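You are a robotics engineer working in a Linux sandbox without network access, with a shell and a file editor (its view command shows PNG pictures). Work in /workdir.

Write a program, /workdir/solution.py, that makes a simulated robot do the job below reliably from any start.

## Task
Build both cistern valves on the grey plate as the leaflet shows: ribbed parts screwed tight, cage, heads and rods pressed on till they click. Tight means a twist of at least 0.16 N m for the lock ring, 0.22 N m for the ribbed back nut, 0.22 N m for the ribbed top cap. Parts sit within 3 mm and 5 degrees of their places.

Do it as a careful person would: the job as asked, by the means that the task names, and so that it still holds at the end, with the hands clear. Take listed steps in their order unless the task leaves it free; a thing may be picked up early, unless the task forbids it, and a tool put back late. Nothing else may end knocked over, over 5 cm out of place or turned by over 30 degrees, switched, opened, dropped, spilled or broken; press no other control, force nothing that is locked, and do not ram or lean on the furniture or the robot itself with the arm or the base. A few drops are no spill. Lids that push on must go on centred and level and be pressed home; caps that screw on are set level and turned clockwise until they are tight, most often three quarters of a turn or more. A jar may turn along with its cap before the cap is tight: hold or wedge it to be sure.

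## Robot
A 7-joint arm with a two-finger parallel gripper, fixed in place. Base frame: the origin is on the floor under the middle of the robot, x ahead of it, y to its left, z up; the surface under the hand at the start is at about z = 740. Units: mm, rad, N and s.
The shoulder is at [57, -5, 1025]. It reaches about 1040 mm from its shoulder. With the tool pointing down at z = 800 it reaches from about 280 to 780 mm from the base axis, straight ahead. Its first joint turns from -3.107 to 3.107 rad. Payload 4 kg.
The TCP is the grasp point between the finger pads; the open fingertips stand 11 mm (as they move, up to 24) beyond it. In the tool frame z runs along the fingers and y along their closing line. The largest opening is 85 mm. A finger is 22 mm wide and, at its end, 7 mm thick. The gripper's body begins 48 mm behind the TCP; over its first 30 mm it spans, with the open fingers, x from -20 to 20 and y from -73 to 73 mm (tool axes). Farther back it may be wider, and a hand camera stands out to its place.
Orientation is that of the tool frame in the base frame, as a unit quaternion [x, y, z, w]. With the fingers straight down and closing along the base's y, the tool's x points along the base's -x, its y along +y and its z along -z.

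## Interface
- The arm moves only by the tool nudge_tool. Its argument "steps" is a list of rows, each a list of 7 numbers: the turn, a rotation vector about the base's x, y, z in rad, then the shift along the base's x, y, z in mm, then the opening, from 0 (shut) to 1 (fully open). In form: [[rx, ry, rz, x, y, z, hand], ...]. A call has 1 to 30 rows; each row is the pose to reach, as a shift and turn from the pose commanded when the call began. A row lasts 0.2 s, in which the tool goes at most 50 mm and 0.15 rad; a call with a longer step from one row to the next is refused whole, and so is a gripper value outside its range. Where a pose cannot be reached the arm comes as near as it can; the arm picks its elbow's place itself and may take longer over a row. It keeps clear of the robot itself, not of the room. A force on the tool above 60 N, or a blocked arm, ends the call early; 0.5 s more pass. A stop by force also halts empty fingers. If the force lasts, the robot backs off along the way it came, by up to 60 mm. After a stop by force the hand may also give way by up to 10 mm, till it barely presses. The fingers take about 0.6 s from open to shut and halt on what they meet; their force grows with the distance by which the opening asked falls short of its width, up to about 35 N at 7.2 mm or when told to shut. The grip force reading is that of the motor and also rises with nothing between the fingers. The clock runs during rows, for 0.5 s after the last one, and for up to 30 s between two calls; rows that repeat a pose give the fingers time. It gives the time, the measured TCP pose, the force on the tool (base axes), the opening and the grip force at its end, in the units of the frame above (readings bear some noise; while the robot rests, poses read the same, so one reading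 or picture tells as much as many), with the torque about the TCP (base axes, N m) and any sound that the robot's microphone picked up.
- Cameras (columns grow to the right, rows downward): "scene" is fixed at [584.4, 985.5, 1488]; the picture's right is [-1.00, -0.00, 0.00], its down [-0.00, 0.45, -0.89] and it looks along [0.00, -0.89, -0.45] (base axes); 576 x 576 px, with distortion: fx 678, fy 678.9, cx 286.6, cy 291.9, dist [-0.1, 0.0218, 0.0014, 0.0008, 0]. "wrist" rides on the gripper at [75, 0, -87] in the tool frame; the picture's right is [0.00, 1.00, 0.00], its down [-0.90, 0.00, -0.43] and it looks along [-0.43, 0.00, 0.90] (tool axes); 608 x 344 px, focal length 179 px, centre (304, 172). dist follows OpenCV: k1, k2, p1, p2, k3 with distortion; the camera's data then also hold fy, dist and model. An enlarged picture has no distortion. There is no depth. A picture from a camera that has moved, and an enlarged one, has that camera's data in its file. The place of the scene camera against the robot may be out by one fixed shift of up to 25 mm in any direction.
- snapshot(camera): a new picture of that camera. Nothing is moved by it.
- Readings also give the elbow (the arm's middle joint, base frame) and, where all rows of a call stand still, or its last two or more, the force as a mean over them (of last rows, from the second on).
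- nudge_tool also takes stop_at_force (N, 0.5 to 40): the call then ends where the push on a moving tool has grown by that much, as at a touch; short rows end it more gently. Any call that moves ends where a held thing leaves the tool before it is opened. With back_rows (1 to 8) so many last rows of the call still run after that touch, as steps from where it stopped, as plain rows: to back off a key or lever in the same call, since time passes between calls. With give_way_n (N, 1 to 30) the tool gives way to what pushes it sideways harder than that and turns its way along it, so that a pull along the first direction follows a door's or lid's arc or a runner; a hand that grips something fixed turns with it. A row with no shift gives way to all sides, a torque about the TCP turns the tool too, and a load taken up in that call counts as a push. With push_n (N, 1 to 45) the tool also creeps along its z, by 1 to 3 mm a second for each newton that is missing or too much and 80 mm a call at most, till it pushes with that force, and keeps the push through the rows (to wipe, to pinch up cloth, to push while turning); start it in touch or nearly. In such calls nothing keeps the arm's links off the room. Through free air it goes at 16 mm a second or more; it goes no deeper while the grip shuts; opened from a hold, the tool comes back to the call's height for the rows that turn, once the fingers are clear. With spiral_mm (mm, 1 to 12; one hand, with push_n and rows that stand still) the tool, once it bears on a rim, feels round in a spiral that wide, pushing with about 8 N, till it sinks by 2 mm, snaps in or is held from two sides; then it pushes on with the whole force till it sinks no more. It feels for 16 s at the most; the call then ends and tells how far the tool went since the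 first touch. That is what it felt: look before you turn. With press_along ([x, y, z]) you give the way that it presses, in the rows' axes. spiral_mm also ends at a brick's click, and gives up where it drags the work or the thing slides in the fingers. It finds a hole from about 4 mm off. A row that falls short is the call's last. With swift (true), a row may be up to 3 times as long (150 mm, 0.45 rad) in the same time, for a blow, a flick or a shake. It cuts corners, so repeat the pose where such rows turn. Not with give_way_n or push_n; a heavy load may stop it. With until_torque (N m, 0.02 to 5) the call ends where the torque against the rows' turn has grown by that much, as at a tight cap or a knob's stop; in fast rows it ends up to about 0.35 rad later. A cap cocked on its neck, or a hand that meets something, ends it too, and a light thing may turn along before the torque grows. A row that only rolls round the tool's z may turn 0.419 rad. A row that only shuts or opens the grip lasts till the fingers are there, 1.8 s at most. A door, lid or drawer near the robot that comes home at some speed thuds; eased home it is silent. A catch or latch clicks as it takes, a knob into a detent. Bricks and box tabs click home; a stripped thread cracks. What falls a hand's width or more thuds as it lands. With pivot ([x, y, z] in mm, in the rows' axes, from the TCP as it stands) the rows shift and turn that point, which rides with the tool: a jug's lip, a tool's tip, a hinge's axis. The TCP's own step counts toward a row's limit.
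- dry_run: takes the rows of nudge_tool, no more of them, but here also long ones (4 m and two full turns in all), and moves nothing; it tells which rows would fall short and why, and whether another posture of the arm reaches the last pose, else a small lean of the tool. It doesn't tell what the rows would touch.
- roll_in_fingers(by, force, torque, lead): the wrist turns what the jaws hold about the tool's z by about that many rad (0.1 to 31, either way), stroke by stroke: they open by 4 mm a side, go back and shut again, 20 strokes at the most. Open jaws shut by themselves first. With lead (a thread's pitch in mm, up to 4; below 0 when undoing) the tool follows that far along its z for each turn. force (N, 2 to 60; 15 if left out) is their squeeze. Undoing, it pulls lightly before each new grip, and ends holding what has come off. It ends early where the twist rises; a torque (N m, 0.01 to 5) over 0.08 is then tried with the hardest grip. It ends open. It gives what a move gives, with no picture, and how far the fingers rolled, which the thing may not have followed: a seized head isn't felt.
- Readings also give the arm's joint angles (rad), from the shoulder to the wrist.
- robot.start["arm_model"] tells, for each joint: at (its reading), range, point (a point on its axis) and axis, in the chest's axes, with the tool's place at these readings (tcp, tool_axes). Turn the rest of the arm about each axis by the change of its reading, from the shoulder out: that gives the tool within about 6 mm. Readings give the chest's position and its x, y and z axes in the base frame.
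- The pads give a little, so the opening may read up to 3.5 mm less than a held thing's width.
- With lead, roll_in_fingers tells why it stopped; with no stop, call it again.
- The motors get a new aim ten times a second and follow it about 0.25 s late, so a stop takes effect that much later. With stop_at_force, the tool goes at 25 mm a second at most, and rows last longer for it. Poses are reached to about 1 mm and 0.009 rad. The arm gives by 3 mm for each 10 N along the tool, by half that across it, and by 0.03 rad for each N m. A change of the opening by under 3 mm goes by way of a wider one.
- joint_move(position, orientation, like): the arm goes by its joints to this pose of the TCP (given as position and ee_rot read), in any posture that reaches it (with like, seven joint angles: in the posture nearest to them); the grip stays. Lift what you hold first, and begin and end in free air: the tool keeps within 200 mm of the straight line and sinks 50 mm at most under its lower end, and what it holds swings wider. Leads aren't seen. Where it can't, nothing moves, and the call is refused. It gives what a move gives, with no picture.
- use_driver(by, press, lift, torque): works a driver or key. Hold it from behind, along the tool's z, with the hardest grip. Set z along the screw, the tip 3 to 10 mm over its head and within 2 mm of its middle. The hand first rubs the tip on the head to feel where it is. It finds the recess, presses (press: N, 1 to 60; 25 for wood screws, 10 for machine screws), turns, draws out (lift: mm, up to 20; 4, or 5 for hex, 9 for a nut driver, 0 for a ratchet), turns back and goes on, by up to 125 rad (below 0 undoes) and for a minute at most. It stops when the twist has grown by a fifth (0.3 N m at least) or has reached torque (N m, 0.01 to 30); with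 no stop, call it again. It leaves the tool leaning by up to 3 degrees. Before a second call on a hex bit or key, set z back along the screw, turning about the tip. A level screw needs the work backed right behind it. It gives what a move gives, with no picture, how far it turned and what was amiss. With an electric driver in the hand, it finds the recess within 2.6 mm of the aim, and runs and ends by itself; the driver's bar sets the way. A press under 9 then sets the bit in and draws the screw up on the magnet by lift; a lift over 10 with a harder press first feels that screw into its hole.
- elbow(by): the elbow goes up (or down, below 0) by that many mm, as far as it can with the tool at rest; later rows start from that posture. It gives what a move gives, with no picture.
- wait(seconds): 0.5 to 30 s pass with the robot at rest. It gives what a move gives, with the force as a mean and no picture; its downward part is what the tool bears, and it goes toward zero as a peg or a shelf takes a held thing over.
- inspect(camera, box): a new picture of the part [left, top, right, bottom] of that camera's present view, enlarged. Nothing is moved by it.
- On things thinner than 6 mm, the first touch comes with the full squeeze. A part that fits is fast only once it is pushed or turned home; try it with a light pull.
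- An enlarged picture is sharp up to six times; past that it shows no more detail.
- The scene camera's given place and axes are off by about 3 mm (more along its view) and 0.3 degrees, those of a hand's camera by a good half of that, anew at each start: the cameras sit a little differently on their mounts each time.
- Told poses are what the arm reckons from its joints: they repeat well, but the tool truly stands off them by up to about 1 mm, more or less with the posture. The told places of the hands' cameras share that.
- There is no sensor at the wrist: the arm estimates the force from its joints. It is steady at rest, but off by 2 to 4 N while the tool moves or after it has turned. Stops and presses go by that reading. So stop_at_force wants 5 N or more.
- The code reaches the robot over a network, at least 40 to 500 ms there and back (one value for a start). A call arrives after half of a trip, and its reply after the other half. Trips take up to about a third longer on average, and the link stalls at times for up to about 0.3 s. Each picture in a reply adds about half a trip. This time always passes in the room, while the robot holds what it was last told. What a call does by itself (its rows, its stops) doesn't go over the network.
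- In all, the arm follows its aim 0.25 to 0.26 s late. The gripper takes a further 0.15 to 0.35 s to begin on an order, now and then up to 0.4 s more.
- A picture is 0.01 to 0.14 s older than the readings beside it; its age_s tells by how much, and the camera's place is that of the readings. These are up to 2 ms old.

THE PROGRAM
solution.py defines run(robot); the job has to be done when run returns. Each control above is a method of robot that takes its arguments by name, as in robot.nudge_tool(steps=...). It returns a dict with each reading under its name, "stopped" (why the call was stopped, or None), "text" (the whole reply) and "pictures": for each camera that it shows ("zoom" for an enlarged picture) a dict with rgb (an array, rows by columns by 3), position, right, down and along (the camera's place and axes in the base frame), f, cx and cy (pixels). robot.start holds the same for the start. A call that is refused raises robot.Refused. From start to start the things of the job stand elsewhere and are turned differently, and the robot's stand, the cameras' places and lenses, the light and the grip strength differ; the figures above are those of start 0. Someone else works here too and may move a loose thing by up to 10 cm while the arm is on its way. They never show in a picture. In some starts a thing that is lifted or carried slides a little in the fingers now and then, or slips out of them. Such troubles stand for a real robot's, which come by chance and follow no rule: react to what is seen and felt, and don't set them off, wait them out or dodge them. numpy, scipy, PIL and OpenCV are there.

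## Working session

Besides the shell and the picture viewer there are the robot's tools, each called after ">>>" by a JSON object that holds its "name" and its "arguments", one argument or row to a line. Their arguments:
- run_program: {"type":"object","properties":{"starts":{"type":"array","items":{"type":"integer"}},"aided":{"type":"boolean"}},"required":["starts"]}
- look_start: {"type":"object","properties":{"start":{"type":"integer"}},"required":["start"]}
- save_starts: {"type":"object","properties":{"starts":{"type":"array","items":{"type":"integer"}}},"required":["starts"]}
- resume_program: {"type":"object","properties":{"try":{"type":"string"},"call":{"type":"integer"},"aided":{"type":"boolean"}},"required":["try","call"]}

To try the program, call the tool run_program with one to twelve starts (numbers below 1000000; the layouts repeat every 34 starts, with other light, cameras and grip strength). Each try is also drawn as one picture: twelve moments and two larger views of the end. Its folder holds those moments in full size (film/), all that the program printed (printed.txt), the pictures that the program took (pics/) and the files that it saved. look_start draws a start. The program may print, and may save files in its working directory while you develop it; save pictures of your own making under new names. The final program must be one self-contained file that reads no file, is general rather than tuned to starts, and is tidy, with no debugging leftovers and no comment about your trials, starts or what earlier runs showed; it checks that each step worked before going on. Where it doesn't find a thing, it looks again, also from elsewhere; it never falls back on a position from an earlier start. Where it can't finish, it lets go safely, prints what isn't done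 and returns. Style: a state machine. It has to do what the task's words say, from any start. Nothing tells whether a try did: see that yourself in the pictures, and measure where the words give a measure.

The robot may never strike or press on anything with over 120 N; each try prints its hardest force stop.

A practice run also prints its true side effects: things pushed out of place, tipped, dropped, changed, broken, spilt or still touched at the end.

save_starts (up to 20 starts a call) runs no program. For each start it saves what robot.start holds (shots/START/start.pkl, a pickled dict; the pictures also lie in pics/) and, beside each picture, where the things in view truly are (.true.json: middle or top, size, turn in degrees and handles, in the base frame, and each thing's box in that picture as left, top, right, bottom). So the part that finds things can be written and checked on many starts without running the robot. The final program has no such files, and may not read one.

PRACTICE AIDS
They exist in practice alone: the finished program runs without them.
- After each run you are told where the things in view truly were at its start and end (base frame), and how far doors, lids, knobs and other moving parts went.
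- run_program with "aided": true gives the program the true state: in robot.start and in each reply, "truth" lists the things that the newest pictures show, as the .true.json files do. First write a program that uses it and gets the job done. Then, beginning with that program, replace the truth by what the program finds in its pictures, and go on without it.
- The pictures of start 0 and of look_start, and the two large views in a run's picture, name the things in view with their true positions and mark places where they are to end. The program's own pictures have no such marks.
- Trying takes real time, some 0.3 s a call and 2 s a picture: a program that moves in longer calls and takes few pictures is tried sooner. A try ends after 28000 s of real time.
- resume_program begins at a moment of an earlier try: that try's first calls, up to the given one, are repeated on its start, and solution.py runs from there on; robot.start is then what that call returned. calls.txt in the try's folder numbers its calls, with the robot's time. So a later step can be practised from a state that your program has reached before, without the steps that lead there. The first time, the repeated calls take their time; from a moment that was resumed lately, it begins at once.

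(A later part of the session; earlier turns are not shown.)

```bash
cd /workdir && cat src/2_vision.py
```

```text
# ---------------------------------------------------------------- pictures

TABLE_COLOUR = np.array([0.331, 0.42, 0.368], np.float32)
HUES = {"red": (0, 14), "orange": (26, 10), "yellow": (48, 11), "green": (138, 20), "blue": (218, 20)}


def ramp(x, zero, one):
    return np.clip((x - zero) / (one - zero), 0, 1)


def table_colour(rgb):
    """The table's colour in a wide picture, where it is the greenest large area."""
    pixels = cv2.blur(rgb, (5, 5))[::3, ::3].reshape(-1, 3).astype(np.float32)
    pixels = pixels[pixels.min(1) > 30]
    tint = np.log(pixels[:, 1:2] / pixels[:, [0, 2]])
    chosen = tint.sum(1) > np.percentile(tint.sum(1), 88)
    for _ in range(4):
        chosen = np.linalg.norm(tint - np.median(tint[chosen], 0), axis=1) < 0.08
    return np.median(pixels[chosen], 0)


class View:
    """A picture of the wrist camera, with the hand's state as it was taken."""

    def __init__(self, picture, tool, opening, table, mount):
        self.rgb, self.f = picture["rgb"], picture["f"]
        self.centre = np.array([picture["cx"], picture["cy"]]) - 0.5
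        self.size = np.array(self.rgb.shape[1::-1])
        axes = np.column_stack([picture[key] for key in ("right", "down", "along")])
        self.told = Pose(np.array(picture["position"], float), turn(turn_vector(axes)))
        self.tool, self.opening, self.table = tool, opening, table
        self.screens, self.earlier = [], self
        self.remount(mount)

    def remount(self, mount):
        """Corrects the told camera by the mount's error: a shift and a turn in its own axes."""
        self.camera = self.told @ Pose(mount[:3], turn(mount[3:]))
        self.eye = self.camera.p

    def project(self, points):
        v = (points - self.eye) @ self.camera.R
        return v[..., :2] / np.maximum(v[..., 2:], 1) * self.f + self.centre

    def ray(self, pixel):
        return unit(self.camera.R @ np.r_[(pixel - self.centre) / self.f, 1])

    def sample(self, image, points):
        pixels = self.project(points).astype(np.float32)
        values = cv2.remap(image, pixels.reshape(len(points), -1, 2), None, cv2.INTER_LINEAR)
        return values.reshape(points.shape[:-1])

    def scale(self, point):
        """Pixels to the mm at that point."""
        return self.f / max((point - self.eye) @ self.camera.R[:, 2], 20)

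    @cached_property
    def open(self):
        """1 where the hand doesn't block the view."""
        mask = np.ones(self.size[::-1], np.float32)
        for box in hand_boxes(self.opening)[:9]:
            corners = np.stack(np.meshgrid(*(box + [[-0.7], [0.7]]).T), -1).reshape(-1, 3)
            pixels = np.clip(self.project(self.tool.apply(corners)), -2e4, 2e4)
            cv2.fillConvexPoly(mask, cv2.convexHull(pixels.astype(np.int32)), 0)
        return mask

    @cached_property
    def colours(self):
        """For each colour, how much each pixel has it, from 0 to 1."""
        rgb = cv2.GaussianBlur(self.rgb.astype(np.float32) + 1, (0, 0), 0.8) * (TABLE_COLOUR / self.table)
        hue, saturation, value = cv2.split(cv2.cvtColor(rgb, cv2.COLOR_RGB2HSV))
        red, green, blue = cv2.split(np.log(rgb))
        greenish = ramp(green - 0.6 * red - 0.4 * blue, 0.07, 0.12) * ramp(abs(hue - 140), 70, 55)
        table = greenish * ramp(saturation, 0.5, 0.4) * self.open
        value = value / (np.median(value[table > 0.5]) if table.mean() > 0.05 else TABLE_COLOUR[1])
        plain = (1 - greenish) * ramp(saturation, 0.35, 0.25)
        vivid = ramp(saturation, 0.36, 0.5) * ramp(value, 0.2, 0.35)
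        colours = {name: vivid * ramp(abs((hue - mid + 180) % 360 - 180), half + 4, half - 1)
                   for name, (mid, half) in HUES.items()}
        colours["wood"] = ramp(abs(hue - 30), 16, 12) * ramp(saturation, 0.25, 0.35)
        colours["orange"] *= ramp(saturation, 0.55, 0.72)
        colours["table"] = table * ramp(value, 0.15, 0.25)
        colours["black"] = plain * ramp(value, 1.15, 0.6)
        colours["white"] = plain * ramp(value, 0.55, 1.15)
        colours["steel"] = plain * ramp(value, 0.4, 0.65)
        colours["grey"] = np.maximum(colours["steel"], colours["green"] + colours["orange"])
        return {name: mask * self.open for name, mask in colours.items()}

    @cached_property
    def gradient(self):
        image = cv2.GaussianBlur(np.sqrt(self.rgb.astype(np.float32) + 8), (0, 0), 0.9)
        gx, gy = cv2.Scharr(image, -1, 1, 0) / 32, cv2.Scharr(image, -1, 0, 1) / 32
        grain = float(np.median(np.linalg.norm(gx, axis=2))) + 0.01
        return gx / grain, gy / grain

    def shows(self, points, shape):
        """Which of the shape's points neither the hand nor one of the other shapes hides."""
        shown = self.sample(self.open, points) > 0.99
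        for screen, pose in self.screens:
            if screen is not shape:
                shown[shown] = ~screen.hides(pose.inverse().apply(points[shown]), pose.inverse().apply(self.eye))
        return shown

    def probe(self, shape, pose, reach):
        """Looks across the shape's edges for edges in the picture, that many mm either way.

        Gives the points, the pixels that each moves across its edge per mm of shift,
        and the offsets and strengths of what was found.
        """
        scale = self.scale(pose.apply(shape.middle))
        points, tangents = shape.edges(pose.inverse().apply(self.eye), max(1.0, 2.5 / scale))
        points, tangents = pose.apply(points), tangents @ pose.R.T
        shown = self.shows(points, shape)
        if shown.sum() < 12:
            return None
        points, tangents = points[shown], tangents[shown]
        pixels = self.project(points)
        along = unit(self.project(points + 0.1 * tangents) - pixels)
        across = np.c_[-along[:, 1], along[:, 0]]
        span = int(reach * scale) + 3
        steps = np.arange(-span, span + 1)
        lines = (pixels[:, None] + across[:, None] * steps[:, None]).astype(np.float32)
        gx, gy, free = (cv2.remap(g, lines, None, cv2.INTER_LINEAR) for g in (*self.gradient, self.open))
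        normal, skew = (np.linalg.norm(gx * d[:, :1, None] + gy * d[:, 1:, None], axis=2)
                        for d in (across, along))
        a, b, c = normal[:, :-2], normal[:, 1:-1], normal[:, 2:]
        peaks = np.maximum(b - 2 * skew[:, 1:-1] - 1, 0) * ((b > a) & (b >= c)) * free[:, 1:-1]
        offsets = steps[1:-1] + np.clip((a - c) / np.minimum(2 * (a + c - 2 * b), -1e-6), -0.5, 0.5)
        slope = np.stack([((self.project(points + 0.01 * e) - pixels) * across).sum(1) * 100
                          for e in np.eye(3)], 1)
        return points, slope, offsets, peaks / (peaks + 3)

    def silhouette(self, shape, pose):
        mask = np.zeros(self.size[::-1], np.uint8)
        for facet in np.clip(16 * self.project(pose.apply(shape.facets)), -3e5, 3e5).astype(np.int32):
            cv2.fillConvexPoly(mask, facet, 1, cv2.LINE_8, 4)
        return mask

    def blank(self, shapes):
        """Leaves these known shapes out of the picture from now on."""
        known = np.max([self.silhouette(*placed) for placed in shapes], 0)
        rest = 1 - cv2.dilate(known, np.ones((5, 5), np.uint8))
        self.colours = {name: mask * rest for name, mask in self.colours.items()}
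        self.open = self.open * rest

    @cached_property
    def change(self):
        """How much each pixel differs from the earlier view from the same place, from 0 to 1."""
        now, then = (np.log(cv2.GaussianBlur(view.rgb.astype(np.float32), (0, 0), 1) + 12)
                     for view in (self, self.earlier))
        then += np.median(now - then, (0, 1))
        near = np.ones((5, 5), np.uint8)
        return ramp(np.maximum(now - cv2.dilate(then, near), cv2.erode(then, near) - now).max(2), 0.08, 0.2)


# ---------------------------------------------------------------- fitting shapes

def settle(probes, blurs, stiffness, rest=0.0):
    """The change of parameters that lays the probed edges on those of the pictures.

    A probe is (pixels per parameter, offsets, strengths, pixels per mm). Edges attract
    over each of the blurs (mm) in turn; the stiffness draws the parameters to rest.
    """
    x = np.zeros(len(stiffness))
    for blur in np.repeat(blurs, 4):
        matrix, vector = np.diag(stiffness), stiffness * rest
        for slope, offsets, strengths, scale in probes:
            miss = (offsets - (slope @ x)[:, None]) / max(blur * scale, 0.8)
            weights = strengths * np.exp(-0.5 * miss ** 2)
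            matrix = matrix + (slope.T * weights.sum(1)) @ slope
            vector = vector + slope.T @ (weights * offsets).sum(1)
        x = np.linalg.solve(matrix, vector)
    return x


SLIDE = np.eye(6)[:2]
SHIFT = np.eye(6)[:3]
SPIN = np.eye(6)[[0, 1, 5]]
FREE = np.eye(6)


def fit_shape(views, shape, pose, freedom=SLIDE, reaches=(5, 2.5, 1)):
    """Moves the pose onto the pictures' edges; freedom lists the allowed shifts and turns."""
    for reach in reaches:
        middle, probes = pose.apply(shape.middle), []
        for view in views:
            if found := view.probe(shape, pose, reach):
                points, slope, offsets, strengths = found
                slope = np.c_[slope, np.cross(points - middle, slope) / shape.extent] @ freedom.T
                probes.append((slope, offsets, strengths, view.scale(middle)))
        step = settle(probes, [reach / 2, reach / 4], np.full(len(freedom), 0.5)) @ freedom
        pose = pose.turned(step[3:] / shape.extent, middle).shifted(step[:3])
    return pose


def edge_support(view, shape, pose, blur=0.3):
    """The share of the shape's edges that the picture bears out."""
    found = view.probe(shape, pose, 2 * blur)
    if found is None:
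        return 0.0
    miss = found[2] / max(blur * view.scale(pose.p), 1.0)
    return float((found[3] * np.exp(-0.5 * miss ** 2)).max(1).mean())


def colour_support(view, part, pose):
    """The share of the part's visible skin that has its colour in the picture."""
    shape = part.shape
    points, corners = shape.facets[:, [0, 3]].mean(1), view.project(pose.apply(shape.facets))
    a, b = corners[:, 2] - corners[:, 0], corners[:, 3] - corners[:, 1]
    shown = view.shows(pose.apply(points), shape) & ~shape.hides(points, pose.inverse().apply(view.eye))
    areas = abs(a[:, 0] * b[:, 1] - a[:, 1] * b[:, 0]) * shown
    return areas @ view.sample(view.colours[part.colour], pose.apply(points)) / (areas.sum() + 1)


def likeness(views, part, pose):
    """How well the pictures show that part there, by colour and by edges: 0 to about 1."""
    scores = []
    for view in views:
        if view.shows(pose.apply(part.shape.points), part.shape).mean() < 0.6:
            continue
        inside = view.silhouette(part.shape, pose)
        band = 2 * int(3 * view.scale(pose.p) + 1) + 1
        around = cv2.dilate(inside, np.ones((band, band), np.uint8)) - inside
        colour = view.colours[part.colour]
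        within, outside = (cv2.mean(colour, m)[0] / (cv2.mean(view.open, m)[0] + 1e-3)
                           for m in (inside, around))
        scores.append(np.sqrt(max(within - 0.7 * outside, 0) * edge_support(view, part.shape, pose)))
    return float(np.sum(scores) / (len(scores) + 0.1))


# ---------------------------------------------------------------- the table from above

class Plan:
    """A grid over the reachable part of the table, filled in from several views."""
    CELL = 3.0

    def __init__(self, views):
        self.views = views
        x, y = np.meshgrid(np.arange(-330, 1200, self.CELL), np.arange(-1140, 1140, self.CELL))
        self.points = np.stack([x, y, TABLE + 0 * x], -1)
        bare = np.max([view.sample(view.colours["table"], self.points) for view in views], 0) > 0.6
        labels, _ = ndimage.label(ndimage.binary_opening(bare, iterations=2))
        sizes = np.bincount(labels.ravel(), minlength=2)
        bare = (labels > 0) & (sizes[labels] > 0.1 * sizes[1:].max())
        top = np.zeros(x.shape, np.uint8)
        if bare.any():
            cv2.fillConvexPoly(top, cv2.convexHull(cv2.findNonZero(bare.astype(np.uint8))), 1)
        left, low, width, depth = cv2.boundingRect(top)
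        window = np.s_[max(low - 8, 0):low + depth + 8, max(left - 8, 0):left + width + 8]
        self.points, self.bare, self.top = self.points[window], bare[window], top[window] > 0

    def depth(self, mask):
        """How far inside the mask each cell lies; below 0 outside."""
        inside, outside = (cv2.distanceTransform(m.astype(np.uint8), cv2.DIST_L2, 5) for m in (mask, ~mask))
        return np.clip(inside - outside, -300, 300) * self.CELL

    def lookup(self, grid, points):
        cells = np.round((points[..., :2] - self.points[0, 0, :2]) / self.CELL).astype(int)
        return grid[np.clip(cells[..., 1], 0, grid.shape[0] - 1), np.clip(cells[..., 0], 0, grid.shape[1] - 1)]

    def share(self, colour, height, new=False):
        """The share of the views that show this colour at this height, or that newly show it."""
        total, count = 0, 0.15
        for view in self.views:
            pixels = view.project(self.points + height * UP).astype(np.float32)
            layer = view.colours[colour] * (view.change if new else 1)
            total = total + cv2.remap(layer, pixels, None, cv2.INTER_LINEAR)
            count = count + cv2.remap(view.open, pixels, None, cv2.INTER_LINEAR)
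        return total / count

    def spots(self, part, allowed, count):
        """The places whose colour best suits the part standing there."""
        corners, tall = part.shape.corners, part.shape.height > 30
        reach = np.hypot(*np.mgrid[-16:17, -16:17]) * self.CELL
        bore = 0 if tall else corners[:, 0].min()
        score = 0
        for height in np.linspace(0.25, 0.95, 2 + tall) * part.shape.height:
            off = abs(corners[:, 1] - height)
            radius = corners[off <= off.min() + 3, 0].max()
            body = (reach <= radius) & (reach >= bore)
            halo = (reach > radius + 4) & (reach < radius + 14) | (reach < bore - 4)
            kernel = body / body.sum() - 0.9 * halo / halo.sum()
            score = score + cv2.filter2D(self.share(part.colour, height) ** 2, -1, kernel)
        return self.peaks(score * allowed, count)

    def peaks(self, score, count):
        peaks = np.argwhere((score == ndimage.maximum_filter(score, 11)) & (score > 0.02))
        peaks = peaks[np.argsort(-score[tuple(peaks.T)])][:count]
        return self.points[tuple(peaks.T)]

    def candidates(self, part, allowed):
        """(likeness, pose) for the places where the part may stand."""
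        for spot in self.spots(part, allowed, 4 if part.colour in HUES else 10):
            pose = fit_shape(self.views, part.shape, Pose(spot), reaches=(9, 4))
            pose = face_sockets(self.views, part, pose)
            yield likeness(self.views, part, pose), pose

    def patches(self, part, floor, likely, count):
        """The middles of the largest patches of the part's colour, however it may lie. New ones count most."""
        height = floor[..., None] + min(part.shape.radius, part.shape.height / 2)
        score = self.share(part.colour, height, True) ** 2 + 0.25 * likely * self.share(part.colour, height) ** 2
        score = 4 * ndimage.gaussian_filter(score, 0.7 * part.shape.extent / self.CELL)
        spots = self.peaks(score * (np.linalg.norm((self.points - SHOULDER)[..., :2], axis=-1) < REACH), count)
        return spots + self.lookup(height, spots) * UP

    def plate(self):
        """The plate's pose, with its x from the flush valve to the fill valve."""
        covered = (self.top & ~self.bare) * self.share("steel", 8).astype(np.float32)
        cells = np.dstack(np.meshgrid(*[np.arange(-46, 47) * self.CELL] * 2))
        best, found = 0.45, None
        for angle in np.arange(0, np.pi, 0.035):
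            out = (abs(cells @ turn(angle * UP)[:2, :2]) - PLATE_HALF).max(2)
            body, halo = out < 0, (out > 3) & (out < 15)
            score = (cv2.filter2D(covered, -1, body / body.sum())
                     * cv2.filter2D(self.bare.astype(np.float32), -1, halo / halo.sum()))
            if score.max() > best:
                best, found = score.max(), (self.points.reshape(-1, 3)[score.argmax()], angle)
        if found is None:
            return None
        middle, angle = found
        seat, ends = Part("seat", "white", SEAT, "flush"), []
        for way in (angle, angle + np.pi):
            pose = fit_shape(self.views, SEAT, Pose(middle - VALVE_SPACING / 2 * heading(way)), reaches=(12, 8, 4))
            ends.append((likeness(self.views, seat, pose), way))
        return Pose(middle, turn(max(ends)[1] * UP))

    def rack(self):
        """The wooden rack as a block, if it is in view."""
        wood = ndimage.binary_opening((self.share("wood", RACK_HEIGHT) > 0.55) & self.top, np.ones((5, 5)))
        labels, count = ndimage.label(wood)
        if count:
            largest = labels == 1 + np.bincount(labels.ravel())[1:].argmax()
            (x, y), (length, width), angle = cv2.minAreaRect(self.points[largest][:, :2].astype(np.float32))
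            if length * width > 3000:
                return block((x, y), RACK_HEIGHT, 2, (length / 2, width / 2), np.radians(angle))
        return None


def face_sockets(views, part, pose):
    """Turns the rod head about its axis so that its x points to the orange socket."""
    if part.name != "rod head":
        return pose
    angles = np.arange(0, 2 * np.pi, 0.05)
    spread = np.array([5.5 * heading(a) + z * UP for a in np.arange(8) * np.pi / 4 for z in (30, 35)])
    ways = SOCKET_OFFSET * np.array([heading(a) for a in angles])[:, None]
    score = sum(view.sample(view.colours[colour], pose.apply(side * ways + spread)).sum(1)
                for view in views for colour, side in (("orange", 1), ("green", -1)))
    score = ndimage.gaussian_filter1d(score, 2, mode="wrap")
    return Pose(pose.p, pose.R @ turn(angles[score.argmax()] * UP))


def tumbled_pose(views, part, spot):
    """(likeness, pose) of a part that lies near the spot in any attitude."""
    shape = part.shape
    skin = shape.facets[::3]
    skin = np.vstack([skin[:, 0], skin.mean(1)]) - shape.middle
    shifts = np.stack(np.meshgrid(*[np.arange(-21, 22, 3.0)] * 2, [0, PLATE_HEIGHT, RACK_HEIGHT]), -1).reshape(-1, 3)
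    guesses = []
    for lean in np.linspace(0, np.pi, 9):
        ring = []
        for way in np.linspace(0, 2 * np.pi, 1 + int(23 * np.sin(lean)), endpoint=False):
            R = attitude(way, lean)
            points = skin @ R.T
            middles = at_height(spot, -points[:, 2].min()) + shifts
            scores = sum(view.sample(view.colours[part.colour], middles[:, None] + points).mean(1) for view in views)
            ring.append((scores.max(), Pose(middles[scores.argmax()] - R @ shape.middle, R)))
        guesses += sorted(ring, key=lambda guess: -guess[0])[:2]
    fits = []
    for _, pose in guesses:
        pose = fit_shape(views, shape, face_sockets(views, part, pose), FREE, (8, 5, 3, 1.5))
        fits.append((likeness(views, part, pose), pose))
    return max(fits, key=lambda fit: fit[0])


def seated_pose(views, part, place):
    """(support, pose) of a part on its guide, at its place or hanging above it."""
    support, pose = 0.0, place
    for lift in np.arange(0, 22, 3):
        fit = fit_shape(views, part.shape, face_sockets(views, part, place.shifted(lift * UP)), SHIFT, (3, 2, 1))
        score = np.mean([edge_support(view, part.shape, fit) * colour_support(view, part, fit) for view in views])
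        if score > support and fit.p[2] > place.p[2] - 2.5 and apart(fit.p, place.p) < 4:
            support, pose = score, fit
    if pose.p[2] < place.p[2] + 2.5:
        pose = fit_shape(views, part.shape, pose.shifted((place.p - pose.p) * UP), SPIN, (2, 1))
        pose.p[2] = place.p[2]
    return support, pose


def calibrate(sightings, places):
    """Finds the camera mount's error and the true places of the fixed shapes together.

    A sighting is (view, shape, index into places).
    """
    mount, places = np.zeros(6), np.array(places)
    stiffness = np.r_[[8.0] * 3, [4e6] * 3, [0.1] * (2 * len(places))]
    for reach in (8, 6, 4, 3, 2, 1, 1):
        probes = []
        for view, shape, index in sightings:
            view.remount(mount)
            if found := view.probe(shape, Pose(places[index]), reach):
                points, slope, offsets, strengths = found
                full = np.zeros((len(points), len(stiffness)))
                full[:, :3] = -slope @ view.camera.R
                full[:, 3:6] = -np.cross(points - view.eye, slope) @ view.camera.R
                full[:, 6 + 2 * index:8 + 2 * index] = slope[:, :2]
                probes.append((full, offsets, strengths, view.scale(places[index] + shape.middle)))
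        step = settle(probes, [reach / 2, reach / 4], stiffness, np.r_[-mount, np.zeros(2 * len(places))])
        mount += step[:6]
        places[:, :2] += step[6:].reshape(-1, 2)
    return mount, places
```

>>> {"name": "run_program", "arguments": {
  "starts": [0,1,2,3,5,7,8,9,10,11,13,18],
  "aided": true
}}

```text
start 0: the program did not end by itself; ended at 156 s after 69 calls; force stops 0; side effects: cv seal is still touched; picture: runs/029_start0/film.png
truly, at the start (base frame, mm): flush seal middle [728.0, -267.0, 747.0], turned -31.0 degrees; overflow pipe middle [532.0, -157.0, 807.0], turned 49.0 degrees; weight ring middle [828.0, 34.0, 746.0], turned 113.0 degrees; yellow float middle [449.0, -137.0, 758.0], turned 77.0 degrees; rubber washer middle [560.0, -448.0, 744.0], turned -164.0 degrees; blue float middle [336.0, -304.0, 764.0], turned 171.0 degrees; inlet filter middle [186.0, -562.0, 758.0], turned -175.0 degrees; diaphragm plug middle [217.0, -519.0, 751.0], turned -55.0 degrees; valve cage middle [839.0, -227.0, 796.0], turned 45.0 degrees; lock ring middle [663.0, -113.0, 749.0], turned 167.0 degrees; rod head middle [893.0, -159.0, 758.0], turned 116.0 degrees; green push rod middle [674.0, -381.0, 768.0], turned -2.0 degrees; orange push rod middle [333.0, -668.0, 768.0], turned 141.0 degrees; ribbed back nut middle [192.0, -413.0, 748.0], turned 9.0 degrees; inlet head middle [430.0, -238.0, 764.0], turned 70.0 degrees; ribbed top cap middle [426.0, -461.0, 748.0], turned -170.0 degrees
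truly, at the end (base frame, mm): flush seal middle [728.0, -267.0, 773.0], turned -30.0 degrees; overflow pipe middle [532.0, -157.0, 807.0], turned 49.0 degrees; weight ring middle [828.0, 34.0, 746.0], turned 113.0 degrees; yellow float middle [449.0, -137.0, 758.0], turned 77.0 degrees; rubber washer middle [491.0, -357.0, 764.0], turned -162.0 degrees; blue float middle [336.0, -304.0, 764.0], turned 171.0 degrees; inlet filter middle [186.0, -562.0, 758.0], turned -175.0 degrees; diaphragm plug middle [217.0, -519.0, 751.0], turned -55.0 degrees; valve cage middle [839.0, -227.0, 796.0], turned 45.0 degrees; lock ring middle [663.0, -113.0, 749.0], turned 167.0 degrees; rod head middle [893.0, -159.0, 758.0], turned 116.0 degrees; green push rod middle [674.0, -381.0, 768.0], turned -2.0 degrees; orange push rod middle [333.0, -668.0, 768.0], turned 141.0 degrees; ribbed back nut middle [192.0, -413.0, 748.0], turned 9.0 degrees; inlet head middle [430.0, -238.0, 764.0], turned 70.0 degrees; ribbed top cap middle [426.0, -461.0, 748.0], turned -170.0 degrees

start 1: the program ran to its end; ended at 3350 s after 1410 calls; force stops 0; side effects: none; picture: runs/029_start1/film.png
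truly, at the start (base frame, mm): flush seal middle [176.0, 589.0, 747.0], turned -155.0 degrees; overflow pipe middle [255.0, 683.0, 807.0], turned -69.0 degrees; weight ring middle [33.0, 695.0, 746.0], turned 91.0 degrees; yellow float middle [259.0, 399.0, 758.0], turned -37.0 degrees; rubber washer middle [487.0, 498.0, 744.0], turned -89.0 degrees; blue float middle [462.0, 370.0, 764.0], turned -152.0 degrees; inlet filter middle [404.0, 592.0, 758.0], turned -109.0 degrees; diaphragm plug middle [529.0, 157.0, 751.0], turned 155.0 degrees; valve cage middle [190.0, 460.0, 796.0], turned 157.0 degrees; lock ring middle [202.0, 787.0, 749.0], turned -4.0 degrees; rod head middle [112.0, 852.0, 758.0], turned -154.0 degrees; green push rod middle [426.0, 159.0, 768.0], turned 28.0 degrees; orange push rod middle [351.0, 368.0, 768.0], turned -49.0 degrees; ribbed back nut middle [501.0, 224.0, 748.0], turned -117.0 degrees; inlet head middle [684.0, 232.0, 764.0], turned 68.0 degrees; ribbed top cap middle [624.0, 186.0, 748.0], turned -158.0 degrees
truly, at the end (base frame, mm): overflow pipe middle [318.0, 531.0, 843.0], turned -105.0 degrees; weight ring middle [318.0, 530.0, 786.0], turned 43.0 degrees; yellow float middle [318.0, 530.0, 810.0], turned -91.0 degrees; rubber washer middle [393.0, 456.0, 764.0], turned -60.0 degrees; blue float middle [393.0, 457.0, 809.0], turned -141.0 degrees; diaphragm plug middle [392.0, 455.0, 907.0], turned 104.0 degrees; valve cage middle [318.0, 530.0, 820.0], turned -176.0 degrees; lock ring middle [318.0, 530.0, 870.0], turned 24.0 degrees; rod head middle [318.0, 531.0, 915.0], turned -45.0 degrees; green push rod middle [308.0, 540.0, 949.0], turned 71.0 degrees; orange push rod middle [328.0, 521.0, 949.0],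 turned 58.0 degrees; ribbed back nut middle [392.0, 456.0, 777.0], turned -114.0 degrees; inlet head middle [392.0, 456.0, 882.0], turned 21.0 degrees; ribbed top cap middle [392.0, 455.0, 901.0], turned 137.0 degrees
Both valves are built.

start 2: the program ran to its end; ended at 2269 s after 919 calls; force stops 0; side effects: none; picture: runs/029_start2/film.png
truly, at the start (base frame, mm): flush seal middle [518.0, -39.0, 747.0], turned -108.0 degrees; overflow pipe middle [604.0, 51.0, 807.0], turned 98.0 degrees; weight ring middle [699.0, -22.0, 746.0], turned 88.0 degrees; yellow float middle [608.0, -103.0, 758.0], turned 144.0 degrees; rubber washer middle [196.0, -433.0, 744.0], turned -161.0 degrees; blue float middle [362.0, -300.0, 764.0], turned 33.0 degrees; inlet filter middle [659.0, -374.0, 758.0], turned 3.0 degrees; diaphragm plug middle [326.0, -227.0, 751.0], turned -163.0 degrees; valve cage middle [819.0, -92.0, 796.0], turned 146.0 degrees; lock ring middle [479.0, -124.0, 749.0], turned -92.0 degrees; rod head middle [726.0, -274.0, 758.0], turned -109.0 degrees; green push rod middle [384.0, -403.0, 768.0], turned -165.0 degrees; orange push rod middle [648.0, -278.0, 768.0], turned 159.0 degrees; ribbed back nut middle [471.0, -400.0, 748.0], turned -54.0 degrees; inlet head middle [574.0, -361.0, 764.0], turned 169.0 degrees; ribbed top cap middle [278.0, -392.0, 748.0], turned -83.0 degrees
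truly, at the end (base frame, mm): overflow pipe middle [566.0, -213.0, 843.0], turned 62.0 degrees; yellow float middle [565.0, -213.0, 810.0], turned 106.0 degrees; blue float middle [492.0, -287.0, 809.0], turned 41.0 degrees; diaphragm plug middle [489.0, -286.0, 907.0], turned -176.0 degrees; valve cage middle [566.0, -212.0, 820.0], turned -167.0 degrees; lock ring middle [566.0, -212.0, 870.0], turned -30.0 degrees; rod head middle [566.0, -213.0, 915.0], turned -135.0 degrees; green push rod middle [575.0, -203.0, 949.0], turned -132.0 degrees; orange push rod middle [556.0, -223.0, 949.0], turned -128.0 degrees; ribbed back nut middle [491.0, -286.0, 777.0], turned -73.0 degrees; inlet head middle [491.0, -286.0, 882.0], turned 150.0 degrees; ribbed top cap middle [490.0, -286.0, 900.0], turned -100.0 degrees
Both valves are built.

start 3: the program ran to its end; ended at 1882 s after 763 calls; force stops 0; side effects: none; picture: runs/029_start3/film.png
truly, at the start (base frame, mm): flush seal middle [735.0, -250.0, 747.0], turned 143.0 degrees; overflow pipe middle [718.0, -104.0, 807.0], turned -121.0 degrees; weight ring middle [405.0, -111.0, 746.0], turned 91.0 degrees; yellow float middle [541.0, -14.0, 758.0], turned 1.0 degrees; rubber washer middle [460.0, -177.0, 744.0], turned 167.0 degrees; blue float middle [492.0, -91.0, 764.0], turned 52.0 degrees; inlet filter middle [358.0, -217.0, 758.0], turned -105.0 degrees; diaphragm plug middle [307.0, -180.0, 751.0], turned 71.0 degrees; valve cage middle [824.0, -57.0, 796.0], turned 126.0 degrees; lock ring middle [699.0, 104.0, 749.0], turned 22.0 degrees; rod head middle [853.0, 64.0, 758.0], turned -70.0 degrees; green push rod middle [649.0, -243.0, 768.0], turned -92.0 degrees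; orange push rod middle [407.0, -337.0, 768.0], turned -62.0 degrees; ribbed back nut middle [310.0, -285.0, 748.0], turned -89.0 degrees; inlet head middle [373.0, -417.0, 764.0], turned -3.0 degrees; ribbed top cap middle [238.0, -602.0, 748.0], turned -151.0 degrees
truly, at the end (base frame, mm): overflow pipe middle [601.0, -177.0, 843.0], turned -143.0 degrees; weight ring middle [601.0, -178.0, 786.0], turned 73.0 degrees; yellow float middle [600.0, -177.0, 810.0], turned -35.0 degrees; rubber washer middle [527.0, -251.0, 764.0], turned -150.0 degrees; blue float middle [527.0, -252.0, 809.0], turned 38.0 degrees; diaphragm plug middle [526.0, -250.0, 907.0], turned -154.0 degrees; valve cage middle [601.0, -177.0, 820.0], turned 147.0 degrees; lock ring middle [601.0, -177.0, 870.0], turned 20.0 degrees; rod head middle [601.0, -177.0, 915.0], turned -135.0 degrees; green push rod middle [611.0, -167.0, 949.0], turned -115.0 degrees; orange push rod middle [591.0, -187.0, 949.0], turned 27.0 degrees; ribbed back nut middle [527.0, -251.0, 777.0], turned -86.0 degrees; inlet head middle [526.0, -251.0, 882.0], turned 150.0 degrees; ribbed top cap middle [526.0, -251.0, 901.0], turned 3.0 degrees
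Both valves are built.

start 5: the simulator could not run this start; take another

start 7: the program ran to its end; ended at 2053 s after 824 calls; force stops 1, the hardest at 60 N; side effects: none; picture: runs/029_start7/film.png
truly, at the start (base frame, mm): flush seal middle [453.0, -213.0, 747.0], turned 63.0 degrees; overflow pipe middle [717.0, -193.0, 807.0], turned 79.0 degrees; weight ring middle [504.0, -119.0, 746.0], turned -10.0 degrees; yellow float middle [893.0, -82.0, 758.0], turned 77.0 degrees; rubber washer middle [371.0, -199.0, 744.0], turned -138.0 degrees; blue float middle [678.0, -378.0, 764.0], turned -169.0 degrees; inlet filter middle [515.0, -566.0, 758.0], turned -24.0 degrees; diaphragm plug middle [453.0, -397.0, 751.0], turned 78.0 degrees; valve cage middle [609.0, -39.0, 796.0], turned -58.0 degrees; lock ring middle [707.0, 39.0, 749.0], turned 18.0 degrees; rod head middle [824.0, -38.0, 758.0], turned -136.0 degrees; green push rod middle [765.0, -234.0, 768.0], turned 65.0 degrees; orange push rod middle [363.0, -283.0, 768.0], turned -66.0 degrees; ribbed back nut middle [224.0, -534.0, 748.0], turned 34.0 degrees; inlet head middle [503.0, -442.0, 764.0], turned -91.0 degrees; ribbed top cap middle [335.0, -453.0, 748.0], turned 43.0 degrees
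truly, at the end (base frame, mm): overflow pipe middle [601.0, -248.0, 843.0], turned 58.0 degrees; weight ring middle [601.0, -248.0, 786.0], turned -40.0 degrees; yellow float middle [600.0, -247.0, 810.0], turned 12.0 degrees; rubber washer middle [527.0, -321.0, 764.0], turned -143.0 degrees; blue float middle [526.0, -322.0, 809.0], turned -175.0 degrees; diaphragm plug middle [525.0, -321.0, 907.0], turned -72.0 degrees; valve cage middle [601.0, -248.0, 820.0], turned -53.0 degrees; lock ring middle [601.0, -248.0, 870.0], turned 15.0 degrees; rod head middle [601.0, -248.0, 915.0], turned -136.0 degrees; green push rod middle [611.0, -238.0, 949.0], turned 58.0 degrees; orange push rod middle [591.0, -257.0, 949.0], turned 23.0 degrees; ribbed back nut middle [527.0, -322.0, 777.0], turned 58.0 degrees; inlet head middle [526.0, -321.0, 882.0], turned 153.0 degrees; ribbed top cap middle [525.0, -321.0, 900.0], turned -72.0 degrees
Both valves are built.

start 8: the program ran to its end; ended at 1866 s after 788 calls; force stops 0; side effects: none; picture: runs/029_start8/film.png
truly, at the start (base frame, mm): flush seal middle [539.0, 7.0, 747.0], turned -80.0 degrees; overflow pipe middle [597.0, -308.0, 807.0], turned -97.0 degrees; weight ring middle [648.0, -85.0, 746.0], turned -43.0 degrees; yellow float middle [726.0, -181.0, 758.0], turned 164.0 degrees; rubber washer middle [216.0, -398.0, 744.0], turned 6.0 degrees; blue float middle [501.0, -354.0, 764.0], turned -93.0 degrees; inlet filter middle [230.0, -275.0, 758.0], turned -134.0 degrees; diaphragm plug middle [385.0, -228.0, 751.0], turned 67.0 degrees; valve cage middle [790.0, -79.0, 796.0], turned 148.0 degrees; lock ring middle [680.0, -12.0, 749.0], turned -47.0 degrees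; rod head middle [664.0, 90.0, 758.0], turned -12.0 degrees; green push rod middle [331.0, -167.0, 768.0], turned -28.0 degrees; orange push rod middle [399.0, -424.0, 768.0], turned 16.0 degrees; ribbed back nut middle [418.0, -318.0, 748.0], turned -82.0 degrees; inlet head middle [304.0, -209.0, 764.0], turned 158.0 degrees; ribbed top cap middle [278.0, -339.0, 748.0], turned -35.0 degrees
truly, at the end (base frame, mm): overflow pipe middle [601.0, -177.0, 843.0], turned -105.0 degrees; weight ring middle [601.0, -177.0, 786.0], turned -95.0 degrees; yellow float middle [602.0, -178.0, 810.0], turned 144.0 degrees; rubber washer middle [526.0, -252.0, 764.0], turned 50.0 degrees; blue float middle [527.0, -251.0, 809.0], turned -83.0 degrees; diaphragm plug middle [526.0, -250.0, 907.0], turned -62.0 degrees; valve cage middle [601.0, -177.0, 820.0], turned 164.0 degrees; lock ring middle [601.0, -177.0, 870.0], turned -30.0 degrees; rod head middle [601.0, -177.0, 915.0], turned -135.0 degrees; green push rod middle [611.0, -167.0, 949.0], turned -11.0 degrees; orange push rod middle [591.0, -187.0, 949.0], turned 113.0 degrees; ribbed back nut middle [527.0, -251.0, 777.0], turned -84.0 degrees; inlet head middle [526.0, -251.0, 882.0], turned 79.0 degrees; ribbed top cap middle [526.0, -251.0, 900.0], turned -167.0 degrees
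Both valves are built.

start 9: the program ran to its end; ended at 3254 s after 1359 calls; force stops 0; side effects: none; picture: runs/029_start9/film.png
truly, at the start (base frame, mm): flush seal middle [693.0, -17.0, 747.0], turned -5.0 degrees; overflow pipe middle [836.0, -87.0, 807.0], turned -164.0 degrees; weight ring middle [718.0, 83.0, 746.0], turned 48.0 degrees; yellow float middle [567.0, -150.0, 758.0], turned 0.0 degrees; rubber washer middle [321.0, -374.0, 744.0], turned -59.0 degrees; blue float middle [355.0, -511.0, 764.0], turned 46.0 degrees; inlet filter middle [515.0, -558.0, 758.0], turned -103.0 degrees; diaphragm plug middle [472.0, -259.0, 751.0], turned -174.0 degrees; valve cage middle [804.0, 2.0, 796.0], turned 114.0 degrees; lock ring middle [766.0, -252.0, 749.0], turned -44.0 degrees; rod head middle [593.0, -43.0, 758.0], turned 133.0 degrees; green push rod middle [659.0, -414.0, 768.0], turned 169.0 degrees; orange push rod middle [520.0, -368.0, 768.0], turned 41.0 degrees; ribbed back nut middle [421.0, -634.0, 748.0], turned -19.0 degrees; inlet head middle [421.0, -338.0, 764.0], turned 109.0 degrees; ribbed top cap middle [411.0, -205.0, 748.0], turned -10.0 degrees
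truly, at the end (base frame, mm): overflow pipe middle [672.0, -177.0, 843.0], turned -173.0 degrees; weight ring middle [672.0, -177.0, 786.0], turned 14.0 degrees; yellow float middle [673.0, -178.0, 810.0], turned -146.0 degrees; rubber washer middle [598.0, -251.0, 764.0], turned -10.0 degrees; blue float middle [597.0, -251.0, 809.0], turned 81.0 degrees; diaphragm plug middle [595.0, -250.0, 906.0], turned 0.0 degrees; valve cage middle [672.0, -177.0, 820.0], turned 151.0 degrees; lock ring middle [672.0, -177.0, 870.0], turned 1.0 degrees; rod head middle [672.0, -177.0, 915.0], turned -134.0 degrees; green push rod middle [682.0, -167.0, 949.0], turned 178.0 degrees; orange push rod middle [663.0, -187.0, 949.0], turned -54.0 degrees; ribbed back nut middle [597.0, -251.0, 777.0], turned -15.0 degrees; inlet head middle [597.0, -251.0, 882.0], turned -65.0 degrees; ribbed top cap middle [596.0, -250.0, 900.0], turned 148.0 degrees
Both valves are built.

start 10: the program ran to its end; ended at 2832 s after 1107 calls; force stops 0; side effects: none; picture: runs/029_start10/film.png
truly, at the start (base frame, mm): flush seal middle [682.0, -249.0, 747.0], turned -30.0 degrees; overflow pipe middle [336.0, -172.0, 807.0], turned -72.0 degrees; weight ring middle [585.0, -7.0, 746.0], turned -30.0 degrees; yellow float middle [671.0, 125.0, 758.0], turned -114.0 degrees; rubber washer middle [426.0, -458.0, 744.0], turned 63.0 degrees; blue float middle [171.0, -425.0, 764.0], turned 105.0 degrees; inlet filter middle [387.0, -565.0, 758.0], turned 144.0 degrees; diaphragm plug middle [243.0, -390.0, 751.0], turned 7.0 degrees; valve cage middle [833.0, 3.0, 796.0], turned 78.0 degrees; lock ring middle [530.0, -110.0, 749.0], turned 96.0 degrees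; rod head middle [637.0, -161.0, 758.0], turned 174.0 degrees; green push rod middle [640.0, -388.0, 768.0], turned -168.0 degrees; orange push rod middle [316.0, -487.0, 758.0], turned 12.0 degrees; ribbed back nut middle [532.0, -448.0, 748.0], turned -171.0 degrees; inlet head middle [571.0, -376.0, 764.0], turned -161.0 degrees; ribbed top cap middle [105.0, -508.0, 748.0], turned -126.0 degrees
truly, at the end (base frame, mm): overflow pipe middle [530.0, -247.0, 843.0], turned -81.0 degrees; weight ring middle [530.0, -247.0, 786.0], turned -57.0 degrees; yellow float middle [530.0, -247.0, 810.0], turned -164.0 degrees; rubber washer middle [457.0, -322.0, 764.0], turned 67.0 degrees; blue float middle [456.0, -323.0, 809.0], turned 138.0 degrees; diaphragm plug middle [454.0, -321.0, 907.0], turned -170.0 degrees; valve cage middle [530.0, -248.0, 820.0], turned 99.0 degrees; lock ring middle [530.0, -248.0, 870.0], turned 131.0 degrees; rod head middle [530.0, -247.0, 915.0], turned -134.0 degrees; green push rod middle [540.0, -237.0, 949.0], turned 65.0 degrees; orange push rod middle [350.0, -463.0, 746.0], turned 84.0 degrees; ribbed back nut middle [456.0, -322.0, 777.0], turned -133.0 degrees; inlet head middle [455.0, -321.0, 882.0], turned 2.0 degrees; ribbed top cap middle [455.0, -321.0, 901.0], turned -15.0 degrees; rod stand middle [305.0, -535.0, 750.0], turned -161.0 degrees; fill valve card middle [375.0, -755.0, 851.0], turned -127.0 degrees
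Stopped, since the step APPROACH keeps failing. Not done: orange push rod.

start 11: the program ran to its end; ended at 2456 s after 909 calls; force stops 0; side effects: none; picture: runs/029_start11/film.png
truly, at the start (base frame, mm): flush seal middle [703.0, -248.0, 747.0], turned -130.0 degrees; overflow pipe middle [600.0, -270.0, 807.0], turned 95.0 degrees; weight ring middle [655.0, -338.0, 746.0], turned -135.0 degrees; yellow float middle [369.0, -480.0, 758.0], turned -16.0 degrees; rubber washer middle [579.0, -577.0, 744.0], turned -163.0 degrees; blue float middle [277.0, -614.0, 764.0], turned -133.0 degrees; inlet filter middle [444.0, -556.0, 758.0], turned 0.0 degrees; diaphragm plug middle [248.0, -493.0, 751.0], turned -167.0 degrees; valve cage middle [664.0, -48.0, 796.0], turned 113.0 degrees; lock ring middle [583.0, -136.0, 749.0], turned -31.0 degrees; rod head middle [784.0, -36.0, 758.0], turned 98.0 degrees; green push rod middle [441.0, -700.0, 768.0], turned 104.0 degrees; orange push rod middle [296.0, -454.0, 768.0], turned 29.0 degrees; ribbed back nut middle [425.0, -303.0, 748.0], turned -129.0 degrees; inlet head middle [173.0, -695.0, 764.0], turned -109.0 degrees; ribbed top cap middle [352.0, -375.0, 748.0], turned 155.0 degrees
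truly, at the end (base frame, mm): overflow pipe middle [566.0, -353.0, 843.0], turned 86.0 degrees; weight ring middle [566.0, -353.0, 786.0], turned -177.0 degrees; yellow float middle [566.0, -353.0, 810.0], turned 2.0 degrees; rubber washer middle [492.0, -428.0, 764.0], turned -154.0 degrees; blue float middle [492.0, -428.0, 809.0], turned -109.0 degrees; diaphragm plug middle [491.0, -427.0, 907.0], turned 72.0 degrees; valve cage middle [566.0, -354.0, 820.0], turned 130.0 degrees; lock ring middle [566.0, -354.0, 870.0], turned -5.0 degrees; rod head middle [566.0, -353.0, 915.0], turned -135.0 degrees; green push rod middle [576.0, -343.0, 949.0], turned 129.0 degrees; orange push rod middle [556.0, -363.0, 949.0], turned 134.0 degrees; ribbed back nut middle [491.0, -428.0, 777.0], turned -143.0 degrees; inlet head middle [491.0, -427.0, 882.0], turned 117.0 degrees; ribbed top cap middle [490.0, -427.0, 900.0], turned -22.0 degrees
Both valves are built.

start 13: the program ran to its end; ended at 2251 s after 786 calls; force stops 0; side effects: none; picture: runs/029_start13/film.png
truly, at the start (base frame, mm): flush seal middle [348.0, 393.0, 747.0], turned -56.0 degrees; overflow pipe middle [238.0, 441.0, 807.0], turned 65.0 degrees; weight ring middle [144.0, 418.0, 746.0], turned 29.0 degrees; yellow float middle [256.0, 351.0, 758.0], turned -129.0 degrees; rubber washer middle [498.0, 144.0, 744.0], turned 63.0 degrees; blue float middle [681.0, 9.0, 764.0], turned -109.0 degrees; inlet filter middle [490.0, 14.0, 758.0], turned -153.0 degrees; diaphragm plug middle [848.0, 36.0, 751.0], turned -149.0 degrees; valve cage middle [550.0, 348.0, 796.0], turned 22.0 degrees; lock ring middle [155.0, 655.0, 749.0], turned -46.0 degrees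; rod head middle [269.0, 689.0, 758.0], turned 162.0 degrees; green push rod middle [485.0, 432.0, 768.0], turned 141.0 degrees; orange push rod middle [620.0, 392.0, 768.0], turned 78.0 degrees; ribbed back nut middle [421.0, 169.0, 748.0], turned 151.0 degrees; inlet head middle [628.0, 192.0, 764.0], turned 33.0 degrees; ribbed top cap middle [612.0, -81.0, 748.0], turned 71.0 degrees
truly, at the end (base frame, mm): overflow pipe middle [460.0, 319.0, 843.0], turned 21.0 degrees; weight ring middle [460.0, 318.0, 786.0], turned -22.0 degrees; yellow float middle [460.0, 318.0, 810.0], turned -162.0 degrees; rubber washer middle [534.0, 245.0, 764.0], turned 64.0 degrees; blue float middle [533.0, 244.0, 809.0], turned -82.0 degrees; diaphragm plug middle [532.0, 243.0, 907.0], turned 32.0 degrees; valve cage middle [460.0, 318.0, 820.0], turned 83.0 degrees; lock ring middle [460.0, 318.0, 870.0], turned -33.0 degrees; rod head middle [460.0, 319.0, 915.0], turned -44.0 degrees; green push rod middle [450.0, 328.0, 949.0], turned 136.0 degrees; orange push rod middle [470.0, 309.0, 949.0], turned 41.0 degrees; ribbed back nut middle [534.0, 244.0, 777.0], turned 130.0 degrees; inlet head middle [533.0, 243.0, 882.0], turned -160.0 degrees; ribbed top cap middle [532.0, 243.0, 900.0], turned -128.0 degrees
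Both valves are built.

start 18: the program ran to its end; ended at 2494 s after 1010 calls; force stops 0; side effects: none; picture: runs/029_start18/film.png
truly, at the start (base frame, mm): flush seal middle [353.0, 248.0, 747.0], turned -105.0 degrees; overflow pipe middle [271.0, 470.0, 807.0], turned -138.0 degrees; weight ring middle [279.0, 563.0, 746.0], turned 57.0 degrees; yellow float middle [183.0, 513.0, 758.0], turned 7.0 degrees; rubber washer middle [387.0, 441.0, 744.0], turned -144.0 degrees; blue float middle [532.0, 152.0, 764.0], turned 111.0 degrees; inlet filter middle [597.0, 373.0, 758.0], turned 171.0 degrees; diaphragm plug middle [660.0, 25.0, 751.0], turned -16.0 degrees; valve cage middle [575.0, 506.0, 796.0], turned -126.0 degrees; lock ring middle [470.0, 597.0, 749.0], turned 159.0 degrees; rod head middle [180.0, 640.0, 758.0], turned -130.0 degrees; green push rod middle [735.0, 70.0, 768.0], turned -30.0 degrees; orange push rod middle [402.0, 309.0, 768.0], turned 128.0 degrees; ribbed back nut middle [473.0, 104.0, 748.0], turned 156.0 degrees; inlet head middle [640.0, 94.0, 764.0], turned 46.0 degrees; ribbed top cap middle [821.0, 272.0, 748.0], turned -36.0 degrees
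truly, at the end (base frame, mm): overflow pipe middle [459.0, 389.0, 843.0], turned -163.0 degrees; weight ring middle [459.0, 389.0, 786.0], turned 37.0 degrees; yellow float middle [460.0, 389.0, 810.0], turned -31.0 degrees; rubber washer middle [534.0, 315.0, 764.0], turned 136.0 degrees; blue float middle [534.0, 315.0, 809.0], turned 130.0 degrees; diaphragm plug middle [532.0, 315.0, 907.0], turned -98.0 degrees; valve cage middle [460.0, 389.0, 820.0], turned -27.0 degrees; lock ring middle [460.0, 389.0, 870.0], turned -166.0 degrees; rod head middle [459.0, 389.0, 915.0], turned -46.0 degrees; green push rod middle [450.0, 399.0, 949.0], turned 12.0 degrees; orange push rod middle [469.0, 379.0, 949.0], turned -21.0 degrees; ribbed back nut middle [534.0, 315.0, 777.0], turned 159.0 degrees; inlet head middle [533.0, 314.0, 882.0], turned -44.0 degrees; ribbed top cap middle [533.0, 314.0, 900.0], turned -161.0 degrees
Both valves are built.
```

```bash
cd /workdir && cp -r src src_029; cat runs/029_start0/printed.txt; tail -5 runs/029_start0/log.txt | cut -c1-300; tail -3 runs/029_start0/calls.txt; ls runs/029_start0 | head -30; ls runs/029_start5
```

```text
65   > nudge {'stop_at_force': 8, 'n': 12, 'last': [0.0, 0.0, 0.0, -2.34, -0.37, -52.8, 0.47]} [727.4, -267.4, 769.7] F [-0.5, 2.2, -0.8] T [-0.31, -0.12, -0.02] w 39.60 0.10 q3,6,7 [0.03, 1.14, 0.01] t 151.30  
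66 loose flush seal 0.73 [-0.19 -0.12  0.  ] TRUE d [-0.5 -0.7 -0.4] foot 0 yaw -31 tilt 0
67   > nudge {'n': 1, 'last': [0.0, 0.0, 0.0, 0.0, 0.0, 0.0, 0.0]} [727.6, -267.6, 770.3] F [-0.47, 2.19, -0.81] T [-0.32, -0.1, -0.1] w 23.20 35.20 q3,6,7 [0.03, 1.14, 0.01] t 153.20  
68 gripped flush seal TRUE d [-0.5 -0.7 -0.4] foot 0 yaw -30 tilt 0
69   > nudge {'n': 4, 'last': [0.0, 0.0, 0.0, 0.0, 0.0, 25.0, 0.0]} [727.6, -267.4, 795.7] F [-0.8, 1.8, -0.3] T [-0.36, -0.34, -0.21] w 23.20 34.70 q3,6,7 [0.03, 1.19, 0.01] t 155.50  
67 153.2 s nudge_tool
68 153.5 s inspect
69 155.5 s nudge_tool
calls.txt
film
film.png
log.txt
pics
plan.gz
printed.txt
solution.py
states.pkl
v0043_1_loose.jpg
v0045_2_loose.jpg
v0047_3_gripped.jpg
v0051_4_held.jpg
v0060_5_check.jpg
v0060_6_check.jpg
v0064_7_loose.jpg
v0066_8_loose.jpg
v0068_9_gripped.jpg
views.pkl
log.txt
pics
plan.gz
printed.txt
solution.py
states.pkl
v0043_1_loose.jpg
v0045_2_loose.jpg
v0047_3_gripped.jpg
v0051_4_held.jpg
v0060_5_check.jpg
v0060_6_check.jpg
v0064_7_loose.jpg
v0066_8_loose.jpg
v0068_9_gripped.jpg
v0073_0_held.jpg
views.pkl
```

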